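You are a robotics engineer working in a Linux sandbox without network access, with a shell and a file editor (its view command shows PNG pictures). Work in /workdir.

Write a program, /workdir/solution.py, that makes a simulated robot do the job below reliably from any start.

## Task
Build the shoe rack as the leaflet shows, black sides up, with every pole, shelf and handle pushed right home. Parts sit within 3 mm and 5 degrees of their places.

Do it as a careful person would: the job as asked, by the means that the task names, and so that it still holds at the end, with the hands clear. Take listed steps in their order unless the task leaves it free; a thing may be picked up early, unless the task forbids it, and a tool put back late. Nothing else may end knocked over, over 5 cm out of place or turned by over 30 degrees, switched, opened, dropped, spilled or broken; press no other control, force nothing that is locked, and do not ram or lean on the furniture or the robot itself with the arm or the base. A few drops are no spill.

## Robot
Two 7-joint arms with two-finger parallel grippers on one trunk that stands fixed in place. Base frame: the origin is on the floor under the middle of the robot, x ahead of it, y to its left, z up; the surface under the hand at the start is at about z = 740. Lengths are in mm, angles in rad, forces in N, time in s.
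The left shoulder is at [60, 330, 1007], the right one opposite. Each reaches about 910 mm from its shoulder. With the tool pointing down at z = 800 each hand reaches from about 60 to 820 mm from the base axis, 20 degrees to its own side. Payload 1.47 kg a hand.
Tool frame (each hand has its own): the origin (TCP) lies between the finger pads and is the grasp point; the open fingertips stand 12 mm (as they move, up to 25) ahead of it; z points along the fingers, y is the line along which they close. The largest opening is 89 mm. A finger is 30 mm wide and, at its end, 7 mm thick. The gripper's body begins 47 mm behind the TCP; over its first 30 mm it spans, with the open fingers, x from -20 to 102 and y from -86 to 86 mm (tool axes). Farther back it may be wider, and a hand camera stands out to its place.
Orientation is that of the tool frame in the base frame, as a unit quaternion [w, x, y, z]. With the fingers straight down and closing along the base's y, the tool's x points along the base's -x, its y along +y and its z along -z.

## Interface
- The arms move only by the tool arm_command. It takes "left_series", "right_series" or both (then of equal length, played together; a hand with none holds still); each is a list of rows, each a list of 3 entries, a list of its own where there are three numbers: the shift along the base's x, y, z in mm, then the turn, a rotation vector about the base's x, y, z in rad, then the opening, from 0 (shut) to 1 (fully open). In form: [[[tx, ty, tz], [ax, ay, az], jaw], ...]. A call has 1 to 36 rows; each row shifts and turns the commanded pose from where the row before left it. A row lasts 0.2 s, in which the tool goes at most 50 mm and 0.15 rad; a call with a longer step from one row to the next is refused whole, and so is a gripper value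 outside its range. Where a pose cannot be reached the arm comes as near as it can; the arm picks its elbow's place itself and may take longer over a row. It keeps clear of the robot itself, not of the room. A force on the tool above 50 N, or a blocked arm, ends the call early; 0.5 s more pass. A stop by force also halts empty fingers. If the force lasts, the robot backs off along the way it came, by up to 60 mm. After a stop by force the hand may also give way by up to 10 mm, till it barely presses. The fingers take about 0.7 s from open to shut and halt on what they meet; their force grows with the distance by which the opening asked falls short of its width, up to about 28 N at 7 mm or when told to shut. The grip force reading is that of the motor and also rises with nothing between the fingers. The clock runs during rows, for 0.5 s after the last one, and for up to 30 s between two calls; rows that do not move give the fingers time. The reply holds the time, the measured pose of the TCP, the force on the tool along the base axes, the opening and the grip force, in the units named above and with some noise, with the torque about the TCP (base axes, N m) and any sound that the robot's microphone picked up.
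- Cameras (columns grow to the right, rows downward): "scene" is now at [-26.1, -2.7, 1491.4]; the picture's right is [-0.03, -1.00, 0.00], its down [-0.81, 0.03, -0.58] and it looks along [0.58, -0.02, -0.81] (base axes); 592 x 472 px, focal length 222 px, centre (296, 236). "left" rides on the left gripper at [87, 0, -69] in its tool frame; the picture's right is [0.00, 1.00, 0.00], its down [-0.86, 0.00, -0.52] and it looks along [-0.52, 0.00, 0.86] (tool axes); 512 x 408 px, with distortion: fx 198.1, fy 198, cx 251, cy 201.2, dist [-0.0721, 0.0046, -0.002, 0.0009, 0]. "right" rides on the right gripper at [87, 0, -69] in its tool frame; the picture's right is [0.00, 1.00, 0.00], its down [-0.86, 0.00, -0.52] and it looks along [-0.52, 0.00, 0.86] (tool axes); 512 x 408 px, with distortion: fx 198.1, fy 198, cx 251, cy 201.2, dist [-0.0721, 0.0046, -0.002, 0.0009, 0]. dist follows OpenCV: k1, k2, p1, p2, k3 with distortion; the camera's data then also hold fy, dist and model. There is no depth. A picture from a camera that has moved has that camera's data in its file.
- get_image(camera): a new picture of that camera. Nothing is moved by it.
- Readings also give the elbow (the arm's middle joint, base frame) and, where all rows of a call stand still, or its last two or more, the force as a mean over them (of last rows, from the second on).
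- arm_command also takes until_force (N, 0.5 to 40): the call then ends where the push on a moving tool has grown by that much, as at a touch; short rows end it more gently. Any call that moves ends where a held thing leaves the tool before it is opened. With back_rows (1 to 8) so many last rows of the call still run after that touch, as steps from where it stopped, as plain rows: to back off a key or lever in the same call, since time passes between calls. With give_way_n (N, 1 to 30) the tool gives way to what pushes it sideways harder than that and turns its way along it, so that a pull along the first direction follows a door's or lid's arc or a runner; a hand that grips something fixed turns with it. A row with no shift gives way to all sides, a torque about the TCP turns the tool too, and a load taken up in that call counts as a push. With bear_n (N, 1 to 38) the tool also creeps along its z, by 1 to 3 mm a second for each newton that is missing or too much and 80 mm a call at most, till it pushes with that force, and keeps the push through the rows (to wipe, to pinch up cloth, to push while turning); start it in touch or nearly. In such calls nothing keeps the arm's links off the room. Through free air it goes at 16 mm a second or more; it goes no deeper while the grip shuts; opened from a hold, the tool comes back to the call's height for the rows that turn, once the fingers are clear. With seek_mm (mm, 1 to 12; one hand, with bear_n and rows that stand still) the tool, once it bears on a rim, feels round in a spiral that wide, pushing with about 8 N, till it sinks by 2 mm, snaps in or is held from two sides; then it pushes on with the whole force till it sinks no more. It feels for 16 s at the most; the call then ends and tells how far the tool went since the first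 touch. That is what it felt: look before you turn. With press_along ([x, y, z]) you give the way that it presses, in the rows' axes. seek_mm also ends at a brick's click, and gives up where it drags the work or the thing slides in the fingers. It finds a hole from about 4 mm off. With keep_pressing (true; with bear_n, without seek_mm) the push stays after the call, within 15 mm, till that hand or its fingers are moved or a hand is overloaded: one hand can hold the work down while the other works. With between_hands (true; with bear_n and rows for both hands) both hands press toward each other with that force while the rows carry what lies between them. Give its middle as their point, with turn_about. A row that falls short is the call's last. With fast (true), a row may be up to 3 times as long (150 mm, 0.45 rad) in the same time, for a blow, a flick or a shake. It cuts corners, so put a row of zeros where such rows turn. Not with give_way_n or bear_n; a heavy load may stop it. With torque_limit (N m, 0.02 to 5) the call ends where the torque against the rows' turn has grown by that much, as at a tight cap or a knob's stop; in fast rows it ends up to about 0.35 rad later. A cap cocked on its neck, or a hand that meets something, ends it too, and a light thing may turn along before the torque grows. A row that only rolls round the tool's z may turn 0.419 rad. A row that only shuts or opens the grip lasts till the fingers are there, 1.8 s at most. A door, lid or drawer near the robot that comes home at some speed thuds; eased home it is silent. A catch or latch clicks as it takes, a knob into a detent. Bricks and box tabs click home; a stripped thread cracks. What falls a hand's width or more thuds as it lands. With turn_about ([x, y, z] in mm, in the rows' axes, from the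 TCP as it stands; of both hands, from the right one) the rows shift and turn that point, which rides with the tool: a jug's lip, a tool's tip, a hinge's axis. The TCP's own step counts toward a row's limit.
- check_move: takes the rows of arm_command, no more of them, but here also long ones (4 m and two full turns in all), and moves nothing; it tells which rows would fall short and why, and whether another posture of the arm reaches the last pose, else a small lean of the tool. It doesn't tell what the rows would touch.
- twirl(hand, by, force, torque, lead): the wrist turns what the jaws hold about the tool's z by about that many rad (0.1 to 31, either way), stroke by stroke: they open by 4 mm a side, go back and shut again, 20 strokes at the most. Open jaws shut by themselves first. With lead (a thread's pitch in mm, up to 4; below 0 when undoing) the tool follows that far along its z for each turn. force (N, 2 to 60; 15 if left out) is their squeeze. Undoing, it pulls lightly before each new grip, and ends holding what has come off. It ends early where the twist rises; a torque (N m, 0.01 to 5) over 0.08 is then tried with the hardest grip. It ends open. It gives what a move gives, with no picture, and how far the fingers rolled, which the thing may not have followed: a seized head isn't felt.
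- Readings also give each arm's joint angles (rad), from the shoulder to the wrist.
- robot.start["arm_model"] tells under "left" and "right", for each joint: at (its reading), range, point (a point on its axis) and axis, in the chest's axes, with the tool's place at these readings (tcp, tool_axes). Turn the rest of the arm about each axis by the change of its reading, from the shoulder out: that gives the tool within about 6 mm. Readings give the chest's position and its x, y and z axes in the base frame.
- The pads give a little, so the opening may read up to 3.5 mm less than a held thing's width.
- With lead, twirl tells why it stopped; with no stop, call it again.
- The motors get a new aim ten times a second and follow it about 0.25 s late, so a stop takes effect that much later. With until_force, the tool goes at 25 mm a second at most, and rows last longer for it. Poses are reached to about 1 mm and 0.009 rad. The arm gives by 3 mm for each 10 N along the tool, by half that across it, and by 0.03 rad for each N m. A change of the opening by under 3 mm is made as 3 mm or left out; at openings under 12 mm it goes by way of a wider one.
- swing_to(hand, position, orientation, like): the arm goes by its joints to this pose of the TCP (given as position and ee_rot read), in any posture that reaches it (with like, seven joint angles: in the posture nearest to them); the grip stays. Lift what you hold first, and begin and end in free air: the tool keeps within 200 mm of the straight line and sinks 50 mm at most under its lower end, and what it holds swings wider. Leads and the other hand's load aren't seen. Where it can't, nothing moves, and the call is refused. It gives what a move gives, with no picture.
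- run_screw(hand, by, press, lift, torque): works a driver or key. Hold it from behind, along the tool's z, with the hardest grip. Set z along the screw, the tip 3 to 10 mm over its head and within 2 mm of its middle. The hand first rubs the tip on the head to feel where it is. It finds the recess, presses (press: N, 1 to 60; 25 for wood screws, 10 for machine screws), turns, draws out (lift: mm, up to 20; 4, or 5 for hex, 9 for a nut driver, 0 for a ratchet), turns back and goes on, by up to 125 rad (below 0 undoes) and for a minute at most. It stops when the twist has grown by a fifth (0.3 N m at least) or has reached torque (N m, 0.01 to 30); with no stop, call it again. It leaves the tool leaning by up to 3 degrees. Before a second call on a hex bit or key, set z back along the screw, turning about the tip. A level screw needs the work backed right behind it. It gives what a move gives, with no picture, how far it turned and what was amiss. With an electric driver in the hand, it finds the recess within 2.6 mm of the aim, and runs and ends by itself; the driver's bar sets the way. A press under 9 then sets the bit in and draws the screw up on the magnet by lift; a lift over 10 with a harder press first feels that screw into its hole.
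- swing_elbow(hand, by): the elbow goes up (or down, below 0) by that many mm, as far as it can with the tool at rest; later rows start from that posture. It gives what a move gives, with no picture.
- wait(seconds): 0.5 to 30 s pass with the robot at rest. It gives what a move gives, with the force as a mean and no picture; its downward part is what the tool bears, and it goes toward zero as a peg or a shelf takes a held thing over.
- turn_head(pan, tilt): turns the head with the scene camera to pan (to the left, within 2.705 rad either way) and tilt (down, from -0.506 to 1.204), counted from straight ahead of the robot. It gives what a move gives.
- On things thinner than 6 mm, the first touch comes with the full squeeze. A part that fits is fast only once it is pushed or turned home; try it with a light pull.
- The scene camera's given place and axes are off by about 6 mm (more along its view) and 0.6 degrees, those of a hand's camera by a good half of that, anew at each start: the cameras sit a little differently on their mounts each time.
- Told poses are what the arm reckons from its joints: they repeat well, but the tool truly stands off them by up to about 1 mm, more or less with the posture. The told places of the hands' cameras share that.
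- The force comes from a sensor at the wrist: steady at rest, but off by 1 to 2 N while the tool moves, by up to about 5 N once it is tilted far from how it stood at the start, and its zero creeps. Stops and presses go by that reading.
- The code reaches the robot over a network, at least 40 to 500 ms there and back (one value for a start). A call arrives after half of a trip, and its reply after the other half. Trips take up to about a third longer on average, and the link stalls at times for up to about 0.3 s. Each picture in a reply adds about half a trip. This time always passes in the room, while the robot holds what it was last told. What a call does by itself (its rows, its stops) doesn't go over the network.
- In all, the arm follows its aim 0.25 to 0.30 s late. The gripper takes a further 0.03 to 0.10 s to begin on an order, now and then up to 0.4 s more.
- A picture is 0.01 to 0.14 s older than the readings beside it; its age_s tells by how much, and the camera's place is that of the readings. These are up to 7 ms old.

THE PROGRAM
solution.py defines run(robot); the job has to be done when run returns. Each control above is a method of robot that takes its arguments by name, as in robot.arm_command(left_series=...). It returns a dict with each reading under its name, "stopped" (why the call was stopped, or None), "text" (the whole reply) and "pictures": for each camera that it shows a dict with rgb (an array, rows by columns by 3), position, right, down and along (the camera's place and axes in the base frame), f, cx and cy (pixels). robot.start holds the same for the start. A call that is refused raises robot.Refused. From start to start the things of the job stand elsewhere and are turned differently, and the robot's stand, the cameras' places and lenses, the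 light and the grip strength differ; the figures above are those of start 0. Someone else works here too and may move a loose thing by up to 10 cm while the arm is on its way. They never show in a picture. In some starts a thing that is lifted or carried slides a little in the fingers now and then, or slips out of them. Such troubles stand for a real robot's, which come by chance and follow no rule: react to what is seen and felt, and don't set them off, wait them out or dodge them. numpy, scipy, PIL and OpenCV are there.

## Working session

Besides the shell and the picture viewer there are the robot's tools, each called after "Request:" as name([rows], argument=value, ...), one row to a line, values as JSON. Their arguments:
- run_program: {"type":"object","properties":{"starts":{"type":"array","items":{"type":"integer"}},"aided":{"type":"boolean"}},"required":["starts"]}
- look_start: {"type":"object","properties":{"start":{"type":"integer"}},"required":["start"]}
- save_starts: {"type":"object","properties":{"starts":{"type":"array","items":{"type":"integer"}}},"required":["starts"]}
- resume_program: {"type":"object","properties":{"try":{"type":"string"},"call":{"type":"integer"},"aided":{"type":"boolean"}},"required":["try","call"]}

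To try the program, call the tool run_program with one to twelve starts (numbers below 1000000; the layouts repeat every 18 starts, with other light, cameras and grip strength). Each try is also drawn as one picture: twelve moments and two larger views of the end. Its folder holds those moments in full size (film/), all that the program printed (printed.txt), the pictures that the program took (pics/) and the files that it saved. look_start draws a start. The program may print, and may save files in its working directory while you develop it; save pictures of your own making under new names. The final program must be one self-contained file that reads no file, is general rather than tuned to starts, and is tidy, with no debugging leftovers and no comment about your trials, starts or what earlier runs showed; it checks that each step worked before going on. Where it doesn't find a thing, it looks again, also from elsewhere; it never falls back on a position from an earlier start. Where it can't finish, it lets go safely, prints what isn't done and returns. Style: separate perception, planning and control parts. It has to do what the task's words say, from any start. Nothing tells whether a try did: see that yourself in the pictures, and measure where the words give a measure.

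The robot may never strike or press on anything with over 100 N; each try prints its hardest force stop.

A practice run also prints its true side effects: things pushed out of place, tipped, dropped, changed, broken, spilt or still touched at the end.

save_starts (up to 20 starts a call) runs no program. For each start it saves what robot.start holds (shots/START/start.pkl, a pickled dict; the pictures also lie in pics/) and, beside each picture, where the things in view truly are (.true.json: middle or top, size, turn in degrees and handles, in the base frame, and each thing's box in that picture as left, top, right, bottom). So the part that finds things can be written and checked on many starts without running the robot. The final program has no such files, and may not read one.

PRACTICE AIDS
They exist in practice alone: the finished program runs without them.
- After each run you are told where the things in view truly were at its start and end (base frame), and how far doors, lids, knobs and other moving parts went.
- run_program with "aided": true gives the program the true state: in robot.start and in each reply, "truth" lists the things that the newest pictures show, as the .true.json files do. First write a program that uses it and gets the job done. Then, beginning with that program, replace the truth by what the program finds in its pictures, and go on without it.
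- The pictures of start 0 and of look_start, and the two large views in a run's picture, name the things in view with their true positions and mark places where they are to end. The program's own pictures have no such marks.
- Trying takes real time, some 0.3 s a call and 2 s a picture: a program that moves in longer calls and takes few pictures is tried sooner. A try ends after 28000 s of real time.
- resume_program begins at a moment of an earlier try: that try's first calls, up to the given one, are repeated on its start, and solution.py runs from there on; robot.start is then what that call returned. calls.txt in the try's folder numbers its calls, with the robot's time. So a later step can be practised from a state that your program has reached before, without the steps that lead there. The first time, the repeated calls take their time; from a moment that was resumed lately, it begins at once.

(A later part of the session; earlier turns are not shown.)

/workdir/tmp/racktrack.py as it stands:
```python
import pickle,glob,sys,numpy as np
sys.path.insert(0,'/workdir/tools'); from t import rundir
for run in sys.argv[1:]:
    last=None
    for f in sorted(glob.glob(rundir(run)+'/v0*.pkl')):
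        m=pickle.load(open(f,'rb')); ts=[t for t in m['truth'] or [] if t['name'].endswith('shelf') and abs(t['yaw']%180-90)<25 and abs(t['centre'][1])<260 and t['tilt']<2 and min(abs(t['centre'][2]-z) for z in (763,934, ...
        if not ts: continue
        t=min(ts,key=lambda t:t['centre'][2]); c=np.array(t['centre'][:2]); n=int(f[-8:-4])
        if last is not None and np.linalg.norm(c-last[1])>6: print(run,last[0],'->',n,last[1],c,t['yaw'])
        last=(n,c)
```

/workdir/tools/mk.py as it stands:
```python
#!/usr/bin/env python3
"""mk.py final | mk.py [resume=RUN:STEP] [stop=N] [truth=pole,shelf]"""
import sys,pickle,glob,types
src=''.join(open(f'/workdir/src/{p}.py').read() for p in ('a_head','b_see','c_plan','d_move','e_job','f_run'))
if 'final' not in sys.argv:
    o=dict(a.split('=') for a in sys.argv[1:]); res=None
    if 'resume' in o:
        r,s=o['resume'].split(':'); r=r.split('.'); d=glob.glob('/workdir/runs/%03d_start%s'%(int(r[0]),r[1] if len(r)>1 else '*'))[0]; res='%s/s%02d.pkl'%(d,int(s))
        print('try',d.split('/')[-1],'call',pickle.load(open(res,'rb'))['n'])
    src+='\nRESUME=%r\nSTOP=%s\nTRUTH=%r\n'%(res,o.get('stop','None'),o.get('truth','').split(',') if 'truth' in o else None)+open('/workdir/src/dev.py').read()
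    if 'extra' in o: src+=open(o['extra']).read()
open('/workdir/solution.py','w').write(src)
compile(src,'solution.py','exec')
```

```bash
cd /workdir && sed -n 1,340p src/e_job.py
```

```text
# ======================================================================================
# The job
# ======================================================================================

FINGERTIPS = np.array([0, 0, fingertip_reach(0)])
FINGER_HALF_WIDTH = 15.0
POLE_GRIPS = (25, 16, 8)   # how far under its top a pole may be held
FREE_DEPTH = 7.5           # how far a pole goes into a socket before it needs a push
CLOTH_FELT_TOP = 32.0      # where a light touch on a shelf's cloth ends
HANDLE_FELT_TOP = 58.0     # a handle's top over its seats, as the pads feel it under a firm push
HOME = 2.0                 # how far above its seat a pressed part may be felt
TRIES = 7

POLE_RODS = [((0, 0, 5), (0, 0, POLE_LENGTH - 5), POLE_RADIUS)]
PANEL_RODS = [((-HALF_SPAN, 0, -z), (HALF_SPAN, 0, -z), 10) for z in (10, 60, 110)]
SHELF_RODS = [(corner(x, 1, 23), corner(x, -1, 23), 23) for x in (-0.9, 0, 0.9)]
HANDLE_RODS = [((x, HALF_SPAN, 0), (x, -HALF_SPAN, 0), 9) for x in (-8, 22, HANDLE_HEIGHT)]


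class Builder:
    """Builds the rack in the leaflet's order. Each hand serves its own end of the rack.

    A step goes on from whatever state it finds, so after a mishap it is simply called again.
    """

    def __init__(self, robot):
        self.arms = Arms(robot)
        self.cameras = Cameras(robot, self.arms.aim)
        self.layout = Layout()
        self.planner = Planner(robot, self.layout)
        self.at_rest = {hand: False for hand in HANDS}
        self.mishaps = self.misses = 0     # in the step at hand

    def steps(self):
        """The steps as (name, method, arguments)."""
        steps = [("finding the parts", self.survey, ())]
        steps += [(f"checking the {hand} camera", self.calibrate, (hand,)) for hand in HANDS]
        for storey in (0, 1):
            for hand, x_sign in itertools.product(HANDS, (-1, 1)):
                name = f"{'front' if x_sign < 0 else 'rear'} {hand} pole on shelf {storey + 1}"
                steps.append((name, self.fit_pole, (hand, storey, (x_sign, SIDE[hand]))))
            steps += [(f"{hand} panel on shelf {storey + 1}", self.fit_panel, (hand, storey)) for hand in HANDS[::-1]]
            steps.append((f"shelf {storey + 2}", self.fit_shelf, (HANDS[storey], storey + 1)))
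        return steps + [(f"{hand} handle", self.fit_handle, (hand,)) for hand in HANDS]

    def build(self):
        """Does the steps, and leaves the hands empty and clear. Returns the names of the steps not done."""
        steps = self.steps()
        while steps and self.attempt(*steps[0]):
            del steps[0]
        for hand in HANDS:
            self.attempt(f"clearing the {hand} hand", self.withdraw, (hand,))
        return [name for name, _, _ in steps]

    def attempt(self, name, method, arguments):
        self.mishaps = self.misses = 0
        while self.mishaps < TRIES:
            try:
                method(*arguments)
                return True
            except (Mishap, self.arms.robot.Refused) as trouble:
                self.mishaps += 1
                self.misses += isinstance(trouble, Miss)
                print(f"{name}: {trouble}")
        return False

    def aim_off(self):
        """How far to aim beside the place that is seen: nothing, unless a part has missed twice."""
        return 0.0 if self.misses < 2 else 3.0 * (-1) ** self.misses

    # ---- getting about ----

    def look(self, hand):
        return self.cameras.from_hand(hand, self.arms.pose(hand), self.arms.opening(hand))

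    def go(self, hand, goal, ignore=(), stride=40.0):
        load, balls = self.arms.load[hand], None
        if load:
            ignore, balls = [*ignore, load.source], load.balls()
        route = self.planner.route(hand, self.arms.aim[hand], goal, self.arms.opening(hand), balls, ignore)
        self.at_rest[hand] = False
        for stage in stages(self.arms.aim[hand], route):
            self.arms.travel(hand, stage, stride)
            for _ in range(2):
                if self.planner.elbow_droop(hand, stage[-1], self.arms.elbow(hand)) > 15:
                    self.arms.raise_elbow(hand)

    def rest(self, hand):
        if not self.at_rest[hand]:
            pose = self.planner.rest(hand)
            self.go(hand, pose)
            if self.arms.is_twisted(hand):
                self.go(hand, self.planner.arm_upright(hand))
                self.set_posture(hand, self.planner.arm_upright(hand))
                self.go(hand, pose)
            self.at_rest[hand] = True

    def set_posture(self, hand, pose):
        self.arms.swing_to(hand, pose, self.planner.bearing(hand, origin_of(pose)))

    def unwind(self, hand):
        if self.arms.is_twisted(hand):
            self.rest(hand)

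    def make_ready(self, hand):
        """Gets ready for work with one hand, with the other one out of the way."""
        self.rest(OTHER[hand])
        self.unwind(hand)

    def put_back(self, hand):
        """Sets what the hand holds down where it was taken from."""
        load = self.arms.load[hand]
        self.go(hand, shift(135 * UP) @ load.taken_at, stride=20.0)
        self.arms.touch(hand, -140 * UP, 3.0, 4.5)
        self.arms.release(hand, load.width + 8)
        self.arms.move_by(hand, 70 * UP)

    def withdraw(self, hand):
        if self.arms.load[hand]:
            self.put_back(hand)
        self.rest(hand)

    # ---- finding things ----

    def survey(self):
        for hand in HANDS:
            self.set_posture(hand, self.planner.rest(hand))
        for pan, tilt in ((0, 0), (0.25, 0.1), (-0.25, 0.1)):
            if self.find_parts(self.cameras.overview(pan, tilt)):
                self.layout.fence_off_leaflet()
                return
        self.layout.rack = None
        raise Mishap("not all parts were found")

    def find_parts(self, view):
        """Enters in the layout roughly where the parts are. Returns whether all showed clearly."""
        layout, scores = self.layout, []

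        def find(outline, guess, reach, yaw_reach, contrast):
            pose, score = find_on_table(view, outline, guess, reach, yaw_reach * DEG, 8, contrast)
            scores.append(score)
            return pose

        layout.rack = find(cloth_outline, level((500, 0, TABLE_Z), 0), (160, 240), 25, 0.12)
        layout.block = find(block_outline, layout.rack @ shift(240, 0, 0), (120, 200), 35, 0.3)
        for hand, side in SIDE.items():
            layout.stands[hand] = find(stand_outline, layout.rack @ shift(60, side * 300, 0), (200, 100), 25, 0.3)
            beyond = layout.rack @ shift(60, side * 500, 0) @ turn(side * 90 * DEG * UP)
            layout.spare_shelves[hand] = find(cloth_outline, beyond, (140, 220), 25, 0.12)
            layout.spare_handles[hand] = layout.rack @ shift(-220, side * 135, COLLAR_RADIUS)
        return min(scores) > 0.2

    def calibrate(self, hand):
        """Finds how the hand's camera sits, from views of the base shelf's sockets."""
        self.make_ready(hand)
        self.arms.grip(hand, 0)
        layout, mount, sightings, misfit = self.layout, self.cameras.mount[hand], [], np.inf
        for swing, tilt, distance, inward in ((0, 20, 330, 130), (80, 5, 270, 0), (-80, 5, 270, 60),
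                                              (-30, 35, 270, 30), (10, 0, 250, 0)):
            target = place(layout.rack_end(0, SIDE[hand]), (0, -SIDE[hand] * inward, 0))
            heading = self.planner.bearing(hand, target) + SIDE[hand] * swing * DEG
            self.go(hand, viewing_pose(target, heading, tilt * DEG, distance))
            view = self.look(hand)
            found = find_shelf_roughly(view, layout.rack)
            if found:
                sightings += [(self.arms.pose(hand) @ mount, signs, unit((spot - view.eye) @ view.pose[:3, :3]))
                              for signs, spot in found[1].items()]
                step, layout.rack, misfit = solve_mount(sightings, found[0])
                self.cameras.mount[hand] = nudge(mount, step)
        if len(sightings) < 8 or misfit > 1.0:
            self.cameras.mount[hand] = mount
            raise Mishap("the views of the base shelf's sockets were too few, or did not agree")
        self.sight_block(hand)
        layout.stands[hand] = self.sight_fixture(hand, "panel stand", find_stand, layout.stands[hand])

    def sight_fixture(self, hand, name, finder, guess):
        """Finds a wooden fixture from right above it, or else from other sides."""
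        target = origin_of(guess) + 30 * UP
        for swing, tilt, distance in ((0, 20, 320), (-25, 30, 350), (25, 25, 350)):
            heading = (yaw_of(guess) + self.planner.bearing(hand, target)) / 2 + swing * DEG
            self.go(hand, self.planner.within_reach(hand, viewing_pose(target, heading, tilt * DEG, distance, 14 * DEG)))
            pose = finder(self.look(hand), guess)
            if pose is not None:
                return pose
        raise Mishap(f"the {name} was not found")

    def sight_block(self, hand):
        finder = functools.partial(find_block, full_holes=self.layout.full_holes)
        self.layout.block = self.sight_fixture(hand, "block", finder, self.layout.block)

    def track_rack(self, hand):
        """Finds the rack again by its top shelf, most exactly at the hand's end. Returns how far it had moved."""
        layout, view, side = self.layout, self.look(hand), SIDE[hand]
        before = layout.shelf(layout.top_level)
        pose, _ = find_shelf_outline(view, before)
        pose, support = find_rack_end(view, pose, side, layout.topmost_at(side))
        if support < 0.6:
            raise Mishap("the rack was not found")
        layout.rack = pose @ shift(-layout.top_level * TIER * UP)
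        return np.linalg.norm(difference(before, pose)[0])

    def sight_rack(self, hand):
        self.watch_end(hand, self.layout.top_level)
        self.track_rack(hand)

    def sight_sockets(self, hand, storey, wanted):
        """Finds open sockets of the rack's top shelf, and with them the rack. Returns them by corner."""
        layout, view = self.layout, self.look(hand)
        sockets = find_sockets(view, layout.shelf(storey), 10, layout.open_sockets(storey))
        if not set(wanted) <= set(sockets):
            self.sight_rack(hand)
            raise Mishap("the socket was not where it was expected")
        layout.rack = settle_on_sockets(view, layout.shelf(storey), sockets) @ shift(-storey * TIER * UP)
        return sockets

    # ---- pressing ----

    @contextlib.contextmanager
    def pressing(self, hand, top, dome, ignore, force):
        """Keeps the shut fingertips pressed on a spot that is at top once its part is home.

        dome is the spot's radius, or 0 where it is flat. Gives how far above home the spot is felt.
        """
        arms = self.arms
        if arms.jaw[hand] > 0:
            arms.grip(hand, 0)
        contact = FINGERTIPS if dome else FINGERTIPS - FINGER_HALF_WIDTH * AHEAD

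        def approach(heading, tilt):
            touching = tool_pose(top - dome * UP, heading, tilt) @ shift(-contact - dome * UP)
            return [shift(rise * UP) @ touching for rise in (22, 0)]

        tilts = tilts_near(5, 5, 30)
        hover, home = approach(*self.planner.best_stance(hand, top, approach, 0, tilts, ignore, swings=(0, -30, 30)))
        self.go(hand, hover, ignore)
        arms.align(hand, hover, contact, 1.0)
        free, wanted = arms.force(hand), place(home, contact)[2]
        arms.touch(hand, -28 * UP, 3.0, 2.5)
        left_over = arms.press(hand, contact, force, wanted - 8, free) - wanted
        if left_over < -4:
            arms.travel(hand, [hover], 10.0)
            self.sight_rack(hand)
            raise Mishap("the part was not under the fingers that were to press it")
        try:
            yield left_over
        finally:
            arms.ease_off(hand)
            arms.travel(hand, [hover], 10.0)

    def press_home(self, hand, top, dome, ignore, force):
        with self.pressing(hand, top, dome, ignore, force) as left_over:
            return left_over

    def steadying(self, hand):
        """Holds the hand's end of the rack down, since the top sways under a push."""
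        layout, side = self.layout, SIDE[hand]
        height = HANDLE_FELT_TOP if side in layout.rack_handles else END_BAR_TOP - SHELF_HEIGHT
        return self.pressing(hand, place(layout.rack_end(2, side), height * UP), 0, [("shelf", 2), ("handle", side)], 18.0)

    # ---- poles ----

    def fit_pole(self, hand, storey, signs):
        self.make_ready(hand)
        if (storey, signs) not in self.layout.rack_poles:
            if not self.arms.load[hand]:
                self.fetch_pole(hand, self.layout.socket(storey, signs))
            self.insert_pole(hand, storey, signs)
        top, name = self.layout.pole_top(storey, signs), ("pole", storey, signs)
        if not any(self.press_home(hand, top, POLE_RADIUS, [name], force) < HOME for force in (35.0, 45.0)):
            raise Mishap("the pole did not go home")

    def track_block(self, hand, empty_holes):
        outline = functools.partial(block_outline, empty_holes=empty_holes)
        self.layout.block, _ = fit(self.look(hand), outline, self.layout.block, (2, 2, 0, 0, 0, 0.005))

    def fetch_pole(self, hand, socket):
        """Draws a pole from the block, in a hold that also suits its socket. A pole's frame is at its lower tip."""
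        layout, arms, planner = self.layout, self.arms, self.planner
        own = [hole for hole in layout.full_holes if (hole < 4) == (hand == "left")]
        hole = min(own, key=lambda hole: abs(hole - 3.5))

        def holding(tip, heading, tilt, depth):
            return tool_pose(tip + (POLE_LENGTH - depth) * UP, heading, tilt)

        def approach(heading, hold):
            return [holding(layout.hole_floor(hole) + rise * UP, heading, *hold) for rise in (hold[1] + 35, 0)]

        holds = {(tilt, depth): cost + max(POLE_GRIPS) - depth
                 + planner.strain(hand, [holding(socket + 16 * UP, planner.bearing(hand, socket), tilt, depth)], 10)
                 for tilt, cost in tilts_near(15, 0, 35).items() for depth in POLE_GRIPS}
        stance = planner.best_stance(hand, layout.hole_floor(hole), approach, 24, holds, [("hole", hole)])
        arms.grip(hand, 24)
        self.go(hand, approach(*stance)[0])
        self.track_block(hand, layout.empty_holes())
        hover, grasp = approach(*stance)
        if arms.follow(hand, [grasp], 5.0, until_force=5.0):
            arms.align(hand, grasp, np.zeros(3), 0.7)
            arms.take(hand, level(layout.hole_floor(hole), stance[0]), POLE_RODS, ("hole", hole), (7, 12))
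        load = arms.load[hand]
        if not load:
            arms.grip(hand, 24)
            arms.travel(hand, [hover], 15.0)
            self.sight_block(hand)
            raise Mishap("no pole came between the fingers")
        arms.move_by(hand, (BLOCK_SIZE[2] - BLOCK_FLOOR + 30) * UP, 6.0)
        self.track_block(hand, layout.empty_holes() + [hole])
        tip = layout.hole_floor(hole) + (arms.pose(hand)[2, 3] - load.taken_at[2, 3]) * UP
        load.pose = inverse(arms.pose(hand)) @ level(tip, stance[0])

    def insert_pole(self, hand, storey, signs):
        layout, arms, load = self.layout, self.arms, self.arms.load[hand]
        socket, tip = layout.socket(storey, signs), origin_of(load.pose)

        def above_socket(heading, tilt):
            return [level(socket + rise * UP, heading) @ inverse(load.pose) for rise in (20, -SOCKET_DEPTH)]

        heading, _ = self.planner.best_stance(hand, socket, above_socket, 10, {0: 0}, swings=(0, -20, 20, -40, 40))
        self.go(hand, level(socket + 25 * UP, heading) @ shift(-45, 0, 0) @ inverse(load.pose))
        socket = self.sight_sockets(hand, storey, [signs])[signs]
        # Under the push that wedges a pole, the arm gives forward, the more so when it is low.
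        # An upper pole is to lean slightly outward: one that leans inward can tip the rack when it is pressed.
        lean = turn((signs[0] - 0.5 if storey else -2) * DEG * LEFT)
        hover = level(socket + 16 * UP, heading) @ shift(self.aim_off(), 0, 0) @ lean @ inverse(load.pose)
        arms.travel(hand, [hover], 15.0)
        arms.align(hand, hover, tip, 0.6)
        entered = True
        with contextlib.suppress(Slip):     # a pole that slips here lands in its socket, as pressing will show
            arms.touch(hand, -29 * UP, 4.0)
            entered = place(arms.pose(hand), tip)[2] < socket[2] - FREE_DEPTH / 2
            if entered:
                arms.touch(hand, -14 * UP, 19.0)
        if not entered:
            arms.travel(hand, [shift(10 * UP) @ hover], 10.0)
            self.feel_for_tip(hand, place(layout.shelf(storey), corner(0.4 * signs[0], 0.7 * signs[1], CLOTH_FELT_TOP)), heading)
            raise Miss("the pole did not go into its socket")
        arms.release(hand, 26)
        layout.full_holes.remove(load.source[1])
        layout.rack_poles.append((storey, signs))
        arms.move_by(hand, (max(POLE_GRIPS) + 42) * UP)
```

```bash
cd /workdir && sed -n 341,673p src/e_job.py
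```

```text
    def feel_for_tip(self, hand, spot, heading):
        """Finds how far a pole has slid in the fingers, by touching its tip on a known spot."""
        arms, load = self.arms, self.arms.load[hand]
        hover = level(spot + 40 * UP, heading) @ inverse(load.pose)
        self.go(hand, hover)
        if arms.touch(hand, -55 * UP, 2.5, 3.0):
            load.pose = load.pose @ shift((spot - origin_of(arms.pose(hand) @ load.pose)) * UP)
        arms.travel(hand, [hover], 15.0)

    # ---- panels ----

    def fit_panel(self, hand, storey):
        layout, side = self.layout, SIDE[hand]
        slot, goal = min(layout.full_slots[hand]), layout.rack_end(storey, side) @ shift(PANEL_HEIGHT * UP)
        self.make_ready(hand)
        if not self.arms.load[hand]:
            panel = self.sight_panel(hand, storey, slot, goal)
            if np.linalg.norm(difference(panel, goal)[0]) > 7:
                self.fetch_panel(hand, panel, goal, ("slot", hand, slot))
        if self.arms.load[hand]:
            self.slide_panel_on(hand, storey)
        layout.full_slots[hand].remove(slot)
        layout.rack_panels.append((storey, side))

    def sight_panel(self, hand, storey, slot, goal):
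        """Finds a panel on its stand or, after a mishap, wherever it has fallen."""
        layout, start = self.layout, self.layout.slot(hand, slot)
        self.arms.grip(hand, 40)
        close, wide = (tool_pose((-20, 0, 90), 0, 15 * DEG), 10), (tool_pose((-30, 0, 130), 0, 20 * DEG), (35, 20))
        for vantage, reach in [close] if self.mishaps else [close, wide]:
            self.go(hand, start @ vantage)
            panel = find_panel(self.look(hand), start, reach)
            if panel is not None:
                return panel
        if self.mishaps:
            spot = moved_to(layout.rack, (origin_of(layout.rack_end(0, SIDE[hand])) + origin_of(layout.stands[hand])) / 2)
            views = self.look_round(hand, origin_of(spot) + (370 + 130 * storey) * UP)
            panel = find_fallen_panel(views, spot, layout.black_bodies(("slot", hand, slot)), [start, goal])
            if panel is not None:
                return panel
        layout.stands[hand] = self.sight_fixture(hand, "panel stand", find_stand, layout.stands[hand])
        raise Mishap("the panel was not on its stand")

    def look_round(self, hand, middle):
        """Takes views downward from six places round a point."""
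        self.arms.grip(hand, 80)
        views = []
        for x, y in ((0, -130), (0, 0), (0, 130), (-130, 130), (-130, 0), (-130, -130)):
            eye = middle + (x, SIDE[hand] * y, 0)

            def pose_for(heading, tilt):
                return [tool_pose(eye, heading, tilt) @ shift(-CAMERA_IN_TOOL)]

            stance = self.planner.best_stance(hand, eye, pose_for, 80, tilts_near(25, 20, 45), swings=(0, -20, 20))
            self.go(hand, self.planner.within_reach(hand, pose_for(*stance)[0]))
            views.append(self.look(hand))
        return views

    def fetch_panel(self, hand, panel, goal, source):
        """Lifts a panel by its top edge. Near the rack the hand leans outward, and the panel swings into line."""
        arms, edge = self.arms, -10 * UP
        holds = [turn(-SIDE[hand] * lean * DEG * AHEAD, edge) @ tool_pose((offset, 0, 3), 0, tilt * DEG)
                 for lean in (0, 15, 30) for offset in (0, -25, 25, -50) for tilt in (5, 15, 25)]
        paths = [[panel, shift(130 * UP) @ panel], [shift(POLE_LENGTH * UP) @ goal, goal]]
        hold = self.planner.best_hold(hand, holds, paths, 24, [source])
        lean, grasp = np.arcsin(-hold[2, 1]), panel @ hold
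        if self.planner.gaps(hand, np.array([grasp]), 24, ignore=[source])[0] < 0:
            raise Mishap("the panel lies where the hand cannot get at it")
        in_line = panel @ turn(lean * AHEAD, edge)
        hover = shift(32 * in_line[:3, 2]) @ grasp
        arms.grip(hand, 24)
        self.go(hand, hover, [source])
        if arms.follow(hand, [grasp], 5.0, until_force=4.0):
            arms.align(hand, grasp, np.zeros(3), 0.7)
            arms.take(hand, in_line, PANEL_RODS, source, (0.7, 12))
        if not arms.load[hand]:
            arms.grip(hand, 24)
            arms.travel(hand, [hover], 15.0)
            raise Mishap("the panel did not come between the fingers")
        arms.move_by(hand, 130 * UP - PANEL_HEIGHT * np.sin(lean) * panel[:3, 1], 15.0)

    def slide_panel_on(self, hand, storey):
        layout, arms, load, side = self.layout, self.arms, self.arms.load[hand], SIDE[hand]
        over_poles = POLE_LENGTH - SOCKET_DEPTH + 18

        def hand_at(outward, rise):
            return layout.rack_end(storey, side) @ shift(0, side * outward, PANEL_HEIGHT + rise) @ inverse(load.pose)

        self.go(hand, hand_at(45, over_poles))
        self.track_rack(hand)
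        hover = hand_at(self.aim_off(), over_poles)
        arms.travel(hand, [hover], 15.0)
        arms.align(hand, hover, place(load.pose, [(s * HALF_SPAN, 0, -PANEL_HEIGHT) for s in (1, -1)]), 1.0)
        landed = arms.touch(hand, -(over_poles + 12) * UP, 3.0, 4.5)
        if not landed or arms.pose(hand)[2, 3] > hand_at(0, 20)[2, 3]:
            arms.travel(hand, [hover], 15.0)
            raise Miss("the panel did not slide down the poles")
        arms.release(hand, 24)
        arms.move_by(hand, 70 * UP)

    # ---- shelves ----

    def fit_shelf(self, hand, storey):
        layout, watcher = self.layout, OTHER[hand]
        for either in HANDS:
            if not self.arms.load[either]:
                self.unwind(either)
        if layout.top_level < storey:
            self.watch_end(watcher, storey)
            if not self.arms.load[hand]:
                self.watch_end(hand, storey)
                loose = shift((SOCKET_DEPTH - FREE_DEPTH) * UP) @ layout.shelf(storey)
                if not all(self.end_is_on_poles(looker, storey, loose) for looker in HANDS):
                    self.track_rack(hand)
                    self.rest(hand)
                    self.fetch_shelf(hand, storey)
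            if self.arms.load[hand]:
                self.swing_shelf_over(hand, storey)
                self.set_shelf_on(hand, storey)
            del layout.spare_shelves[hand]
            layout.top_level = storey
        left_over = [self.press_home(presser, place(layout.shelf(storey), corner(0, SIDE[presser], END_BAR_TOP)), 0,
                                     [("shelf", storey)], 45.0) for presser in (watcher, hand, watcher, hand)]
        if max(left_over[2:]) > HOME:
            raise Mishap("the shelf did not go home")

    def watch_end(self, hand, storey, distance=260):
        """Brings the hand's camera over its end of the rack, clear of a shelf that comes to this storey.

        A handle is seen from further out, so that it shows against the cloth.
        """
        outward = 120 if SIDE[hand] in self.layout.rack_handles else -30
        target = place(self.layout.rack_end(storey, SIDE[hand]), (0, SIDE[hand] * outward, 25))

        def pose_for(heading, tilt):
            return [viewing_pose(target, heading, tilt, distance, 14 * DEG)]

        tilts = tilts_near(20, 20, 50)
        self.go(hand, pose_for(*self.planner.best_stance(hand, target, pose_for, 60, tilts, swings=(0, -20, 20)))[0])
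        if not self.arms.load[hand]:
            self.arms.grip(hand, 60)

    def end_is_on_poles(self, hand, storey, guess):
        """Whether the hand's camera sees a shelf's sockets right over the poles at its end of the rack."""
        seen, end = find_held_shelf(self.look(hand), guess, -SIDE[hand]), corner(0, SIDE[hand])
        if seen is None:
            return False
        off = place(seen, end) - place(self.layout.shelf(storey), end)
        return np.linalg.norm(off[:2]) < 4.5 and abs(off[2] - SOCKET_DEPTH / 2) < SOCKET_DEPTH

    def fetch_shelf(self, hand, storey):
        """Lifts the hand's spare shelf by its near end bar."""
        layout, arms, side, source = self.layout, self.arms, SIDE[hand], ("spare", hand)
        close, far_off = (tool_pose(corner(-0.2, y * side, z), 0, 15 * DEG) for y, z in ((1, 150), (0.5, 330)))
        for vantage in (close, far_off, close):
            self.go(hand, layout.spare_shelves[hand] @ vantage)
            found = find_shelf(self.look(hand), layout.spare_shelves[hand])
            if found:
                shelf = layout.spare_shelves[hand] = found[0]
                if all((x, side) in found[1] for x in (1, -1)):
                    break
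        else:
            raise Mishap("the shelf was not found")
        # The further the fingers lean outward, the deeper they get between the bar and the cloth.
        manners = [(lean, 0) for lean in (18, 15, 12, 9, 7)] + [(7, tilt) for tilt in range(5, 31, 5)]
        holds = [turn(-side * lean * DEG * AHEAD, corner(0, side, 30)) @ tool_pose(corner(0, side, 24), 0, -tilt * DEG)
                 @ shift(-FINGERTIPS) for lean, tilt in manners]
        hold = self.planner.best_hold(hand, holds, [[shelf], [layout.shelf(storey)]], 24, list(layout.boxes()))
        hover = shelf @ hold @ shift(-22 * UP)
        arms.grip(hand, 23)
        self.go(hand, hover, [source])
        if self.mishaps < 3 and not find_sockets(self.look(hand), shelf, 2, [(1, side), (-1, side)]):
            raise Mishap("the shelf was no longer where it had been seen")
        arms.align(hand, hover, FINGERTIPS, 0.6)
        arms.touch(hand, 30 * hover[:3, 2], 2.0)
        if place(inverse(shelf) @ arms.pose(hand), FINGERTIPS)[2] < END_BAR_TOP - 5.5:
            arms.take(hand, shelf, SHELF_RODS, source, (10.5, 19))
        if not arms.load[hand]:
            arms.grip(hand, 23)
            arms.travel(hand, [hover], 15.0)
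            raise Mishap("the end bar did not come between the fingers")
        arms.move_by(hand, 40 * UP, 8.0)

    def swing_shelf_over(self, hand, storey):
        """Brings the shelf over the poles with its far end raised. Each end of the rack counts as its own hand saw it."""
        layout, arms, load, side = self.layout, self.arms, self.arms.load[hand], SIDE[hand]
        near, far = corner(0, side), corner(0, -side)
        raised = shift((SOCKET_DEPTH + 25) * UP) @ turn(-side * 6 * DEG * AHEAD, near)
        near_end = place(layout.rack, near)
        if np.linalg.norm((place(arms.pose(hand) @ load.pose, near) - near_end)[:2]) < 30:
            return
        standby = load.taken_at @ load.pose @ raised
        lift = storey * TIER * UP - np.clip(place(standby, near)[0] - 300, 0, 50) * AHEAD
        arms.travel(hand, [shift(lift) @ standby @ inverse(load.pose)], 20.0, 0.05)
        if self.track_rack(OTHER[hand]) > 10:
            raise Mishap("the rack had moved")
        layout.rack = match_level(layout.rack, [near, far], [near_end, place(layout.rack, far)], np.ones(2))
        arms.travel(hand, [layout.shelf(storey) @ raised @ inverse(load.pose)], 20.0, 0.08)

    def sight_far_end(self, hand, storey):
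        """Finds how the shelf hangs in the hand, with the other hand's camera; it backs off if it has to."""
        tool, load, side = self.arms.pose(hand), self.arms.load[hand], SIDE[hand]
        believed = tool @ load.pose
        for distance in (None, 310, 350):
            if distance:
                self.watch_end(OTHER[hand], storey, distance)
            seen = find_held_shelf(self.look(OTHER[hand]), believed, side)
            if seen is not None:
                ends = place(believed, corner(0, side)), place(seen, corner(0, -side))
                load.pose = inverse(tool) @ shelf_between(*ends, side, believed[:3, 0])
                return
        raise Mishap("the shelf's far end was not seen")

    def set_shelf_on(self, hand, storey):
        """Lines the shelf up under the other hand's camera, and sets it on the poles."""
        layout, arms, load, side, watcher = self.layout, self.arms, self.arms.load[hand], SIDE[hand], OTHER[hand]
        near, far = corner(0, side), corner(0, -side)
        for rise in (14, 6, 5):
            self.sight_far_end(hand, storey)
            hover = layout.shelf(storey) @ shift(0, self.aim_off(), SOCKET_DEPTH + rise) @ inverse(load.pose)
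            arms.follow(hand, [hover], 8.0, 0.03)
        arms.align(hand, hover, place(load.pose, [near, far]), 1.0)
        if not (arms.touch(hand, -20 * UP, 4.0) and self.end_is_on_poles(watcher, storey, arms.pose(hand) @ load.pose)):
            arms.move_by(hand, 30 * UP, 8.0)
            raise Miss("the shelf did not settle on the poles")
        arms.touch(hand, -6 * UP, 12.0)
        self.let_go_of_shelf(hand)

    def let_go_of_shelf(self, hand):
        """Draws the fingers off the end bar, and feels that it stays behind.

        A leaning finger can jam between the bar and the cloth, so the hand first comes upright.
        """
        arms, tool, load = self.arms, self.arms.pose(hand), self.arms.load[hand]
        shelf = tool @ load.pose
        lean = np.arcsin(tool[:3, 2] @ shelf[:3, 1])
        upright = turn(-lean * shelf[:3, 0], place(shelf, (0, SIDE[hand] * CLOTH_END, CLOTH_TOP))) @ tool
        arms.ease_off(hand)
        for play in (5, 14, 28):
            arms.release(hand, load.width + play)
            arms.follow(hand, [upright, shift(18 * UP) @ upright], 4.0, 0.05)
            if arms.grip(hand, 0) < 3:
                arms.move_by(hand, 20 * UP)
                return
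        arms.release(hand, 60)
        raise Mishap("the shelf did not come off the fingers")

    # ---- handles ----

    def fit_handle(self, hand):
        layout, side = self.layout, SIDE[hand]
        self.make_ready(hand)
        if side not in layout.rack_handles:
            if not self.arms.load[hand]:
                self.rest(hand)
                self.fetch_handle(hand)
            self.sight_rack(OTHER[hand])
            with self.steadying(OTHER[hand]):
                self.insert_handle(hand)
        tops = [place(layout.rack_end(2, side), (x, 0, HANDLE_FELT_TOP)) for x in (0, 65, -65)]
        left_over = [self.press_home(hand, top, 0, [("handle", side)], force) for top, force in zip(tops, (45, 38, 38))]
        if max(left_over[1:]) > HOME:
            raise Mishap("the handle did not go home")

    def fetch_handle(self, hand):
        """Picks up a handle by its bar, with the camera toward the leg that is to be the rear one."""
        layout, arms, side = self.layout, self.arms, SIDE[hand]
        bar = np.array([HANDLE_HEIGHT, side * 8, HANDLE_RADIUS - COLLAR_RADIUS])

        def above_bar(height, lean):
            return turn(-lean * DEG * LEFT, bar) @ tool_pose(bar + height * UP, side * 90 * DEG, 0)

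        arms.grip(hand, 26)
        for vantage, reach, yaw_reach in ((above_bar(180, 15), (70, 90), 20), (above_bar(290, 15), 160, 180)):
            self.go(hand, layout.spare_handles[hand] @ vantage)
            handle = find_handle(self.look(hand), layout.spare_handles[hand], reach, yaw_reach * DEG)
            if handle is not None:
                break
        else:
            raise Mishap("the handle was not found")
        holds = [shift(side * offset * LEFT) @ above_bar(19, lean) for offset in (0, 15, 30) for lean in (3, 7, 12)]
        hover = shift(35 * UP) @ handle @ self.planner.best_hold(hand, holds, [[shift(60 * UP) @ handle, handle]], 26, ["table"])
        self.go(hand, hover, ["table"])
        layout.spare_handles[hand] = handle
        if self.mishaps < 3 and not shows_handle_at(self.look(hand), handle, side):
            raise Mishap("the handle was no longer where it had been seen")
        arms.align(hand, hover, FINGERTIPS, 0.7)
        arms.touch(hand, -41 * UP, 2.0, 3.0)
        if place(arms.pose(hand), FINGERTIPS)[2] < TABLE_Z + 7:
            arms.move_by(hand, 1.0 * UP)
            arms.take(hand, handle @ turn(1.3 * DEG * LEFT), HANDLE_RODS, ("spare handle", hand), (12, 17))
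        if not arms.load[hand]:
            arms.grip(hand, 26)
            arms.travel(hand, [hover], 15.0)
            raise Mishap("the handle did not come between the fingers")
        arms.move_by(hand, 60 * UP, 10.0)
        beside = place(layout.rack_end(1, side), (-220, side * 90, 100))
        self.go(hand, moved_to(arms.aim[hand], beside))

    def insert_handle(self, hand):
        layout, arms, load, side = self.layout, self.arms, self.arms.load[hand], SIDE[hand]

        def hand_at(ahead, outward, rise, roll=0):
            standing = frame((ahead, side * outward, PEG_LENGTH + rise), side * LEFT, UP)
            pose = layout.rack_end(2, side) @ standing @ inverse(load.pose)
            return turn(side * roll * DEG * layout.rack[:3, 0], origin_of(pose)) @ pose

        self.go(hand, layout.rack_end(2, side) @ tool_pose((-85, side * 75, 100), 0, 27 * DEG))
        self.sight_sockets(hand, 2, [(1, side), (-1, side)])
        self.go(hand, hand_at(-80, -100, 30, 50))
        seen = find_held_handle(self.look(hand), arms.pose(hand) @ load.pose, side)
        if seen is None:
            raise Mishap("the handle was not seen in the hand")
        load.pose = inverse(arms.pose(hand)) @ seen
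        hover, pegs = hand_at(0, self.aim_off(), 4), place(load.pose, [(-PEG_LENGTH, y, 0) for y in (HALF_SPAN, -HALF_SPAN)])
        self.go(hand, hand_at(0, 0, 25))
        arms.travel(hand, [hover], 15.0)
        arms.align(hand, hover, pegs, 0.8)
        free, entered, bar = arms.steady_force(hand), True, place(load.pose, (HANDLE_HEIGHT, 0, 0))
        mouth = place(hand_at(0, 0, 0), bar)[2]
        with contextlib.suppress(Slip):     # a handle that slips here stays in its sockets, as pressing will show
            entered = arms.press(hand, bar, 11.0, mouth - FREE_DEPTH, free) < mouth - FREE_DEPTH / 2
            if entered:
                arms.press(hand, bar, 44.0, mouth - PEG_LENGTH - 4, free)
                arms.ease_off(hand)
                entered = arms.is_held_back(hand, free)
        if not entered:
            arms.travel(hand, [hand_at(0, 0, 20)], 10.0)
            raise Miss("the handle did not go into its sockets")
        arms.release(hand, 30)
        layout.rack_handles.append(side)
        arms.move_by(hand, -60 * arms.aim[hand][:3, 2])
```

```bash
cd /workdir && python3 tools/mk.py final && wc -l solution.py && awk 'length>130' solution.py | wc -l && awk '{ if (length>m) m=length } END {print m}' solution.py && grep -n -i -E "truth|open\(|pickle|trial|debug|todo|start [0-9]" solution.py; python3 - <<'E'
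import ast,re,collections
src=open('/workdir/solution.py').read()
t=ast.parse(src)
names=collections.Counter(re.findall(r'[A-Za-z_]\w*',src))
for n in ast.walk(t):
    if isinstance(n,(ast.FunctionDef,ast.ClassDef)) and names[n.name]<2: print('unused def',n.name)
    if isinstance(n,ast.Name) and isinstance(n.ctx,ast.Store) and names[n.id]<2: print('unused name',n.id,n.lineno)
    if isinstance(n,ast.FunctionDef):
        used={m.id for m in ast.walk(n) if isinstance(m,ast.Name) and isinstance(m.ctx,ast.Load)}
        for a in n.args.args:
            if a.arg not in used and a.arg!='self': print('unused arg',n.name,a.arg)
        for m in ast.walk(n):
            if isinstance(m,ast.Name) and isinstance(m.ctx,ast.Store) and m.id not in used and m.id!='_': print('unused local',n.name,m.id)
E
for s in 135 144 145 146 147 148 149 150 151 154 159 160; do python3 tmp/racktrack.py 71.$s 2>&1 | tail -3; done
```

```text
1813 solution.py
0
129
unused def run
unused arg mouth eye
unused arg above_socket tilt
```

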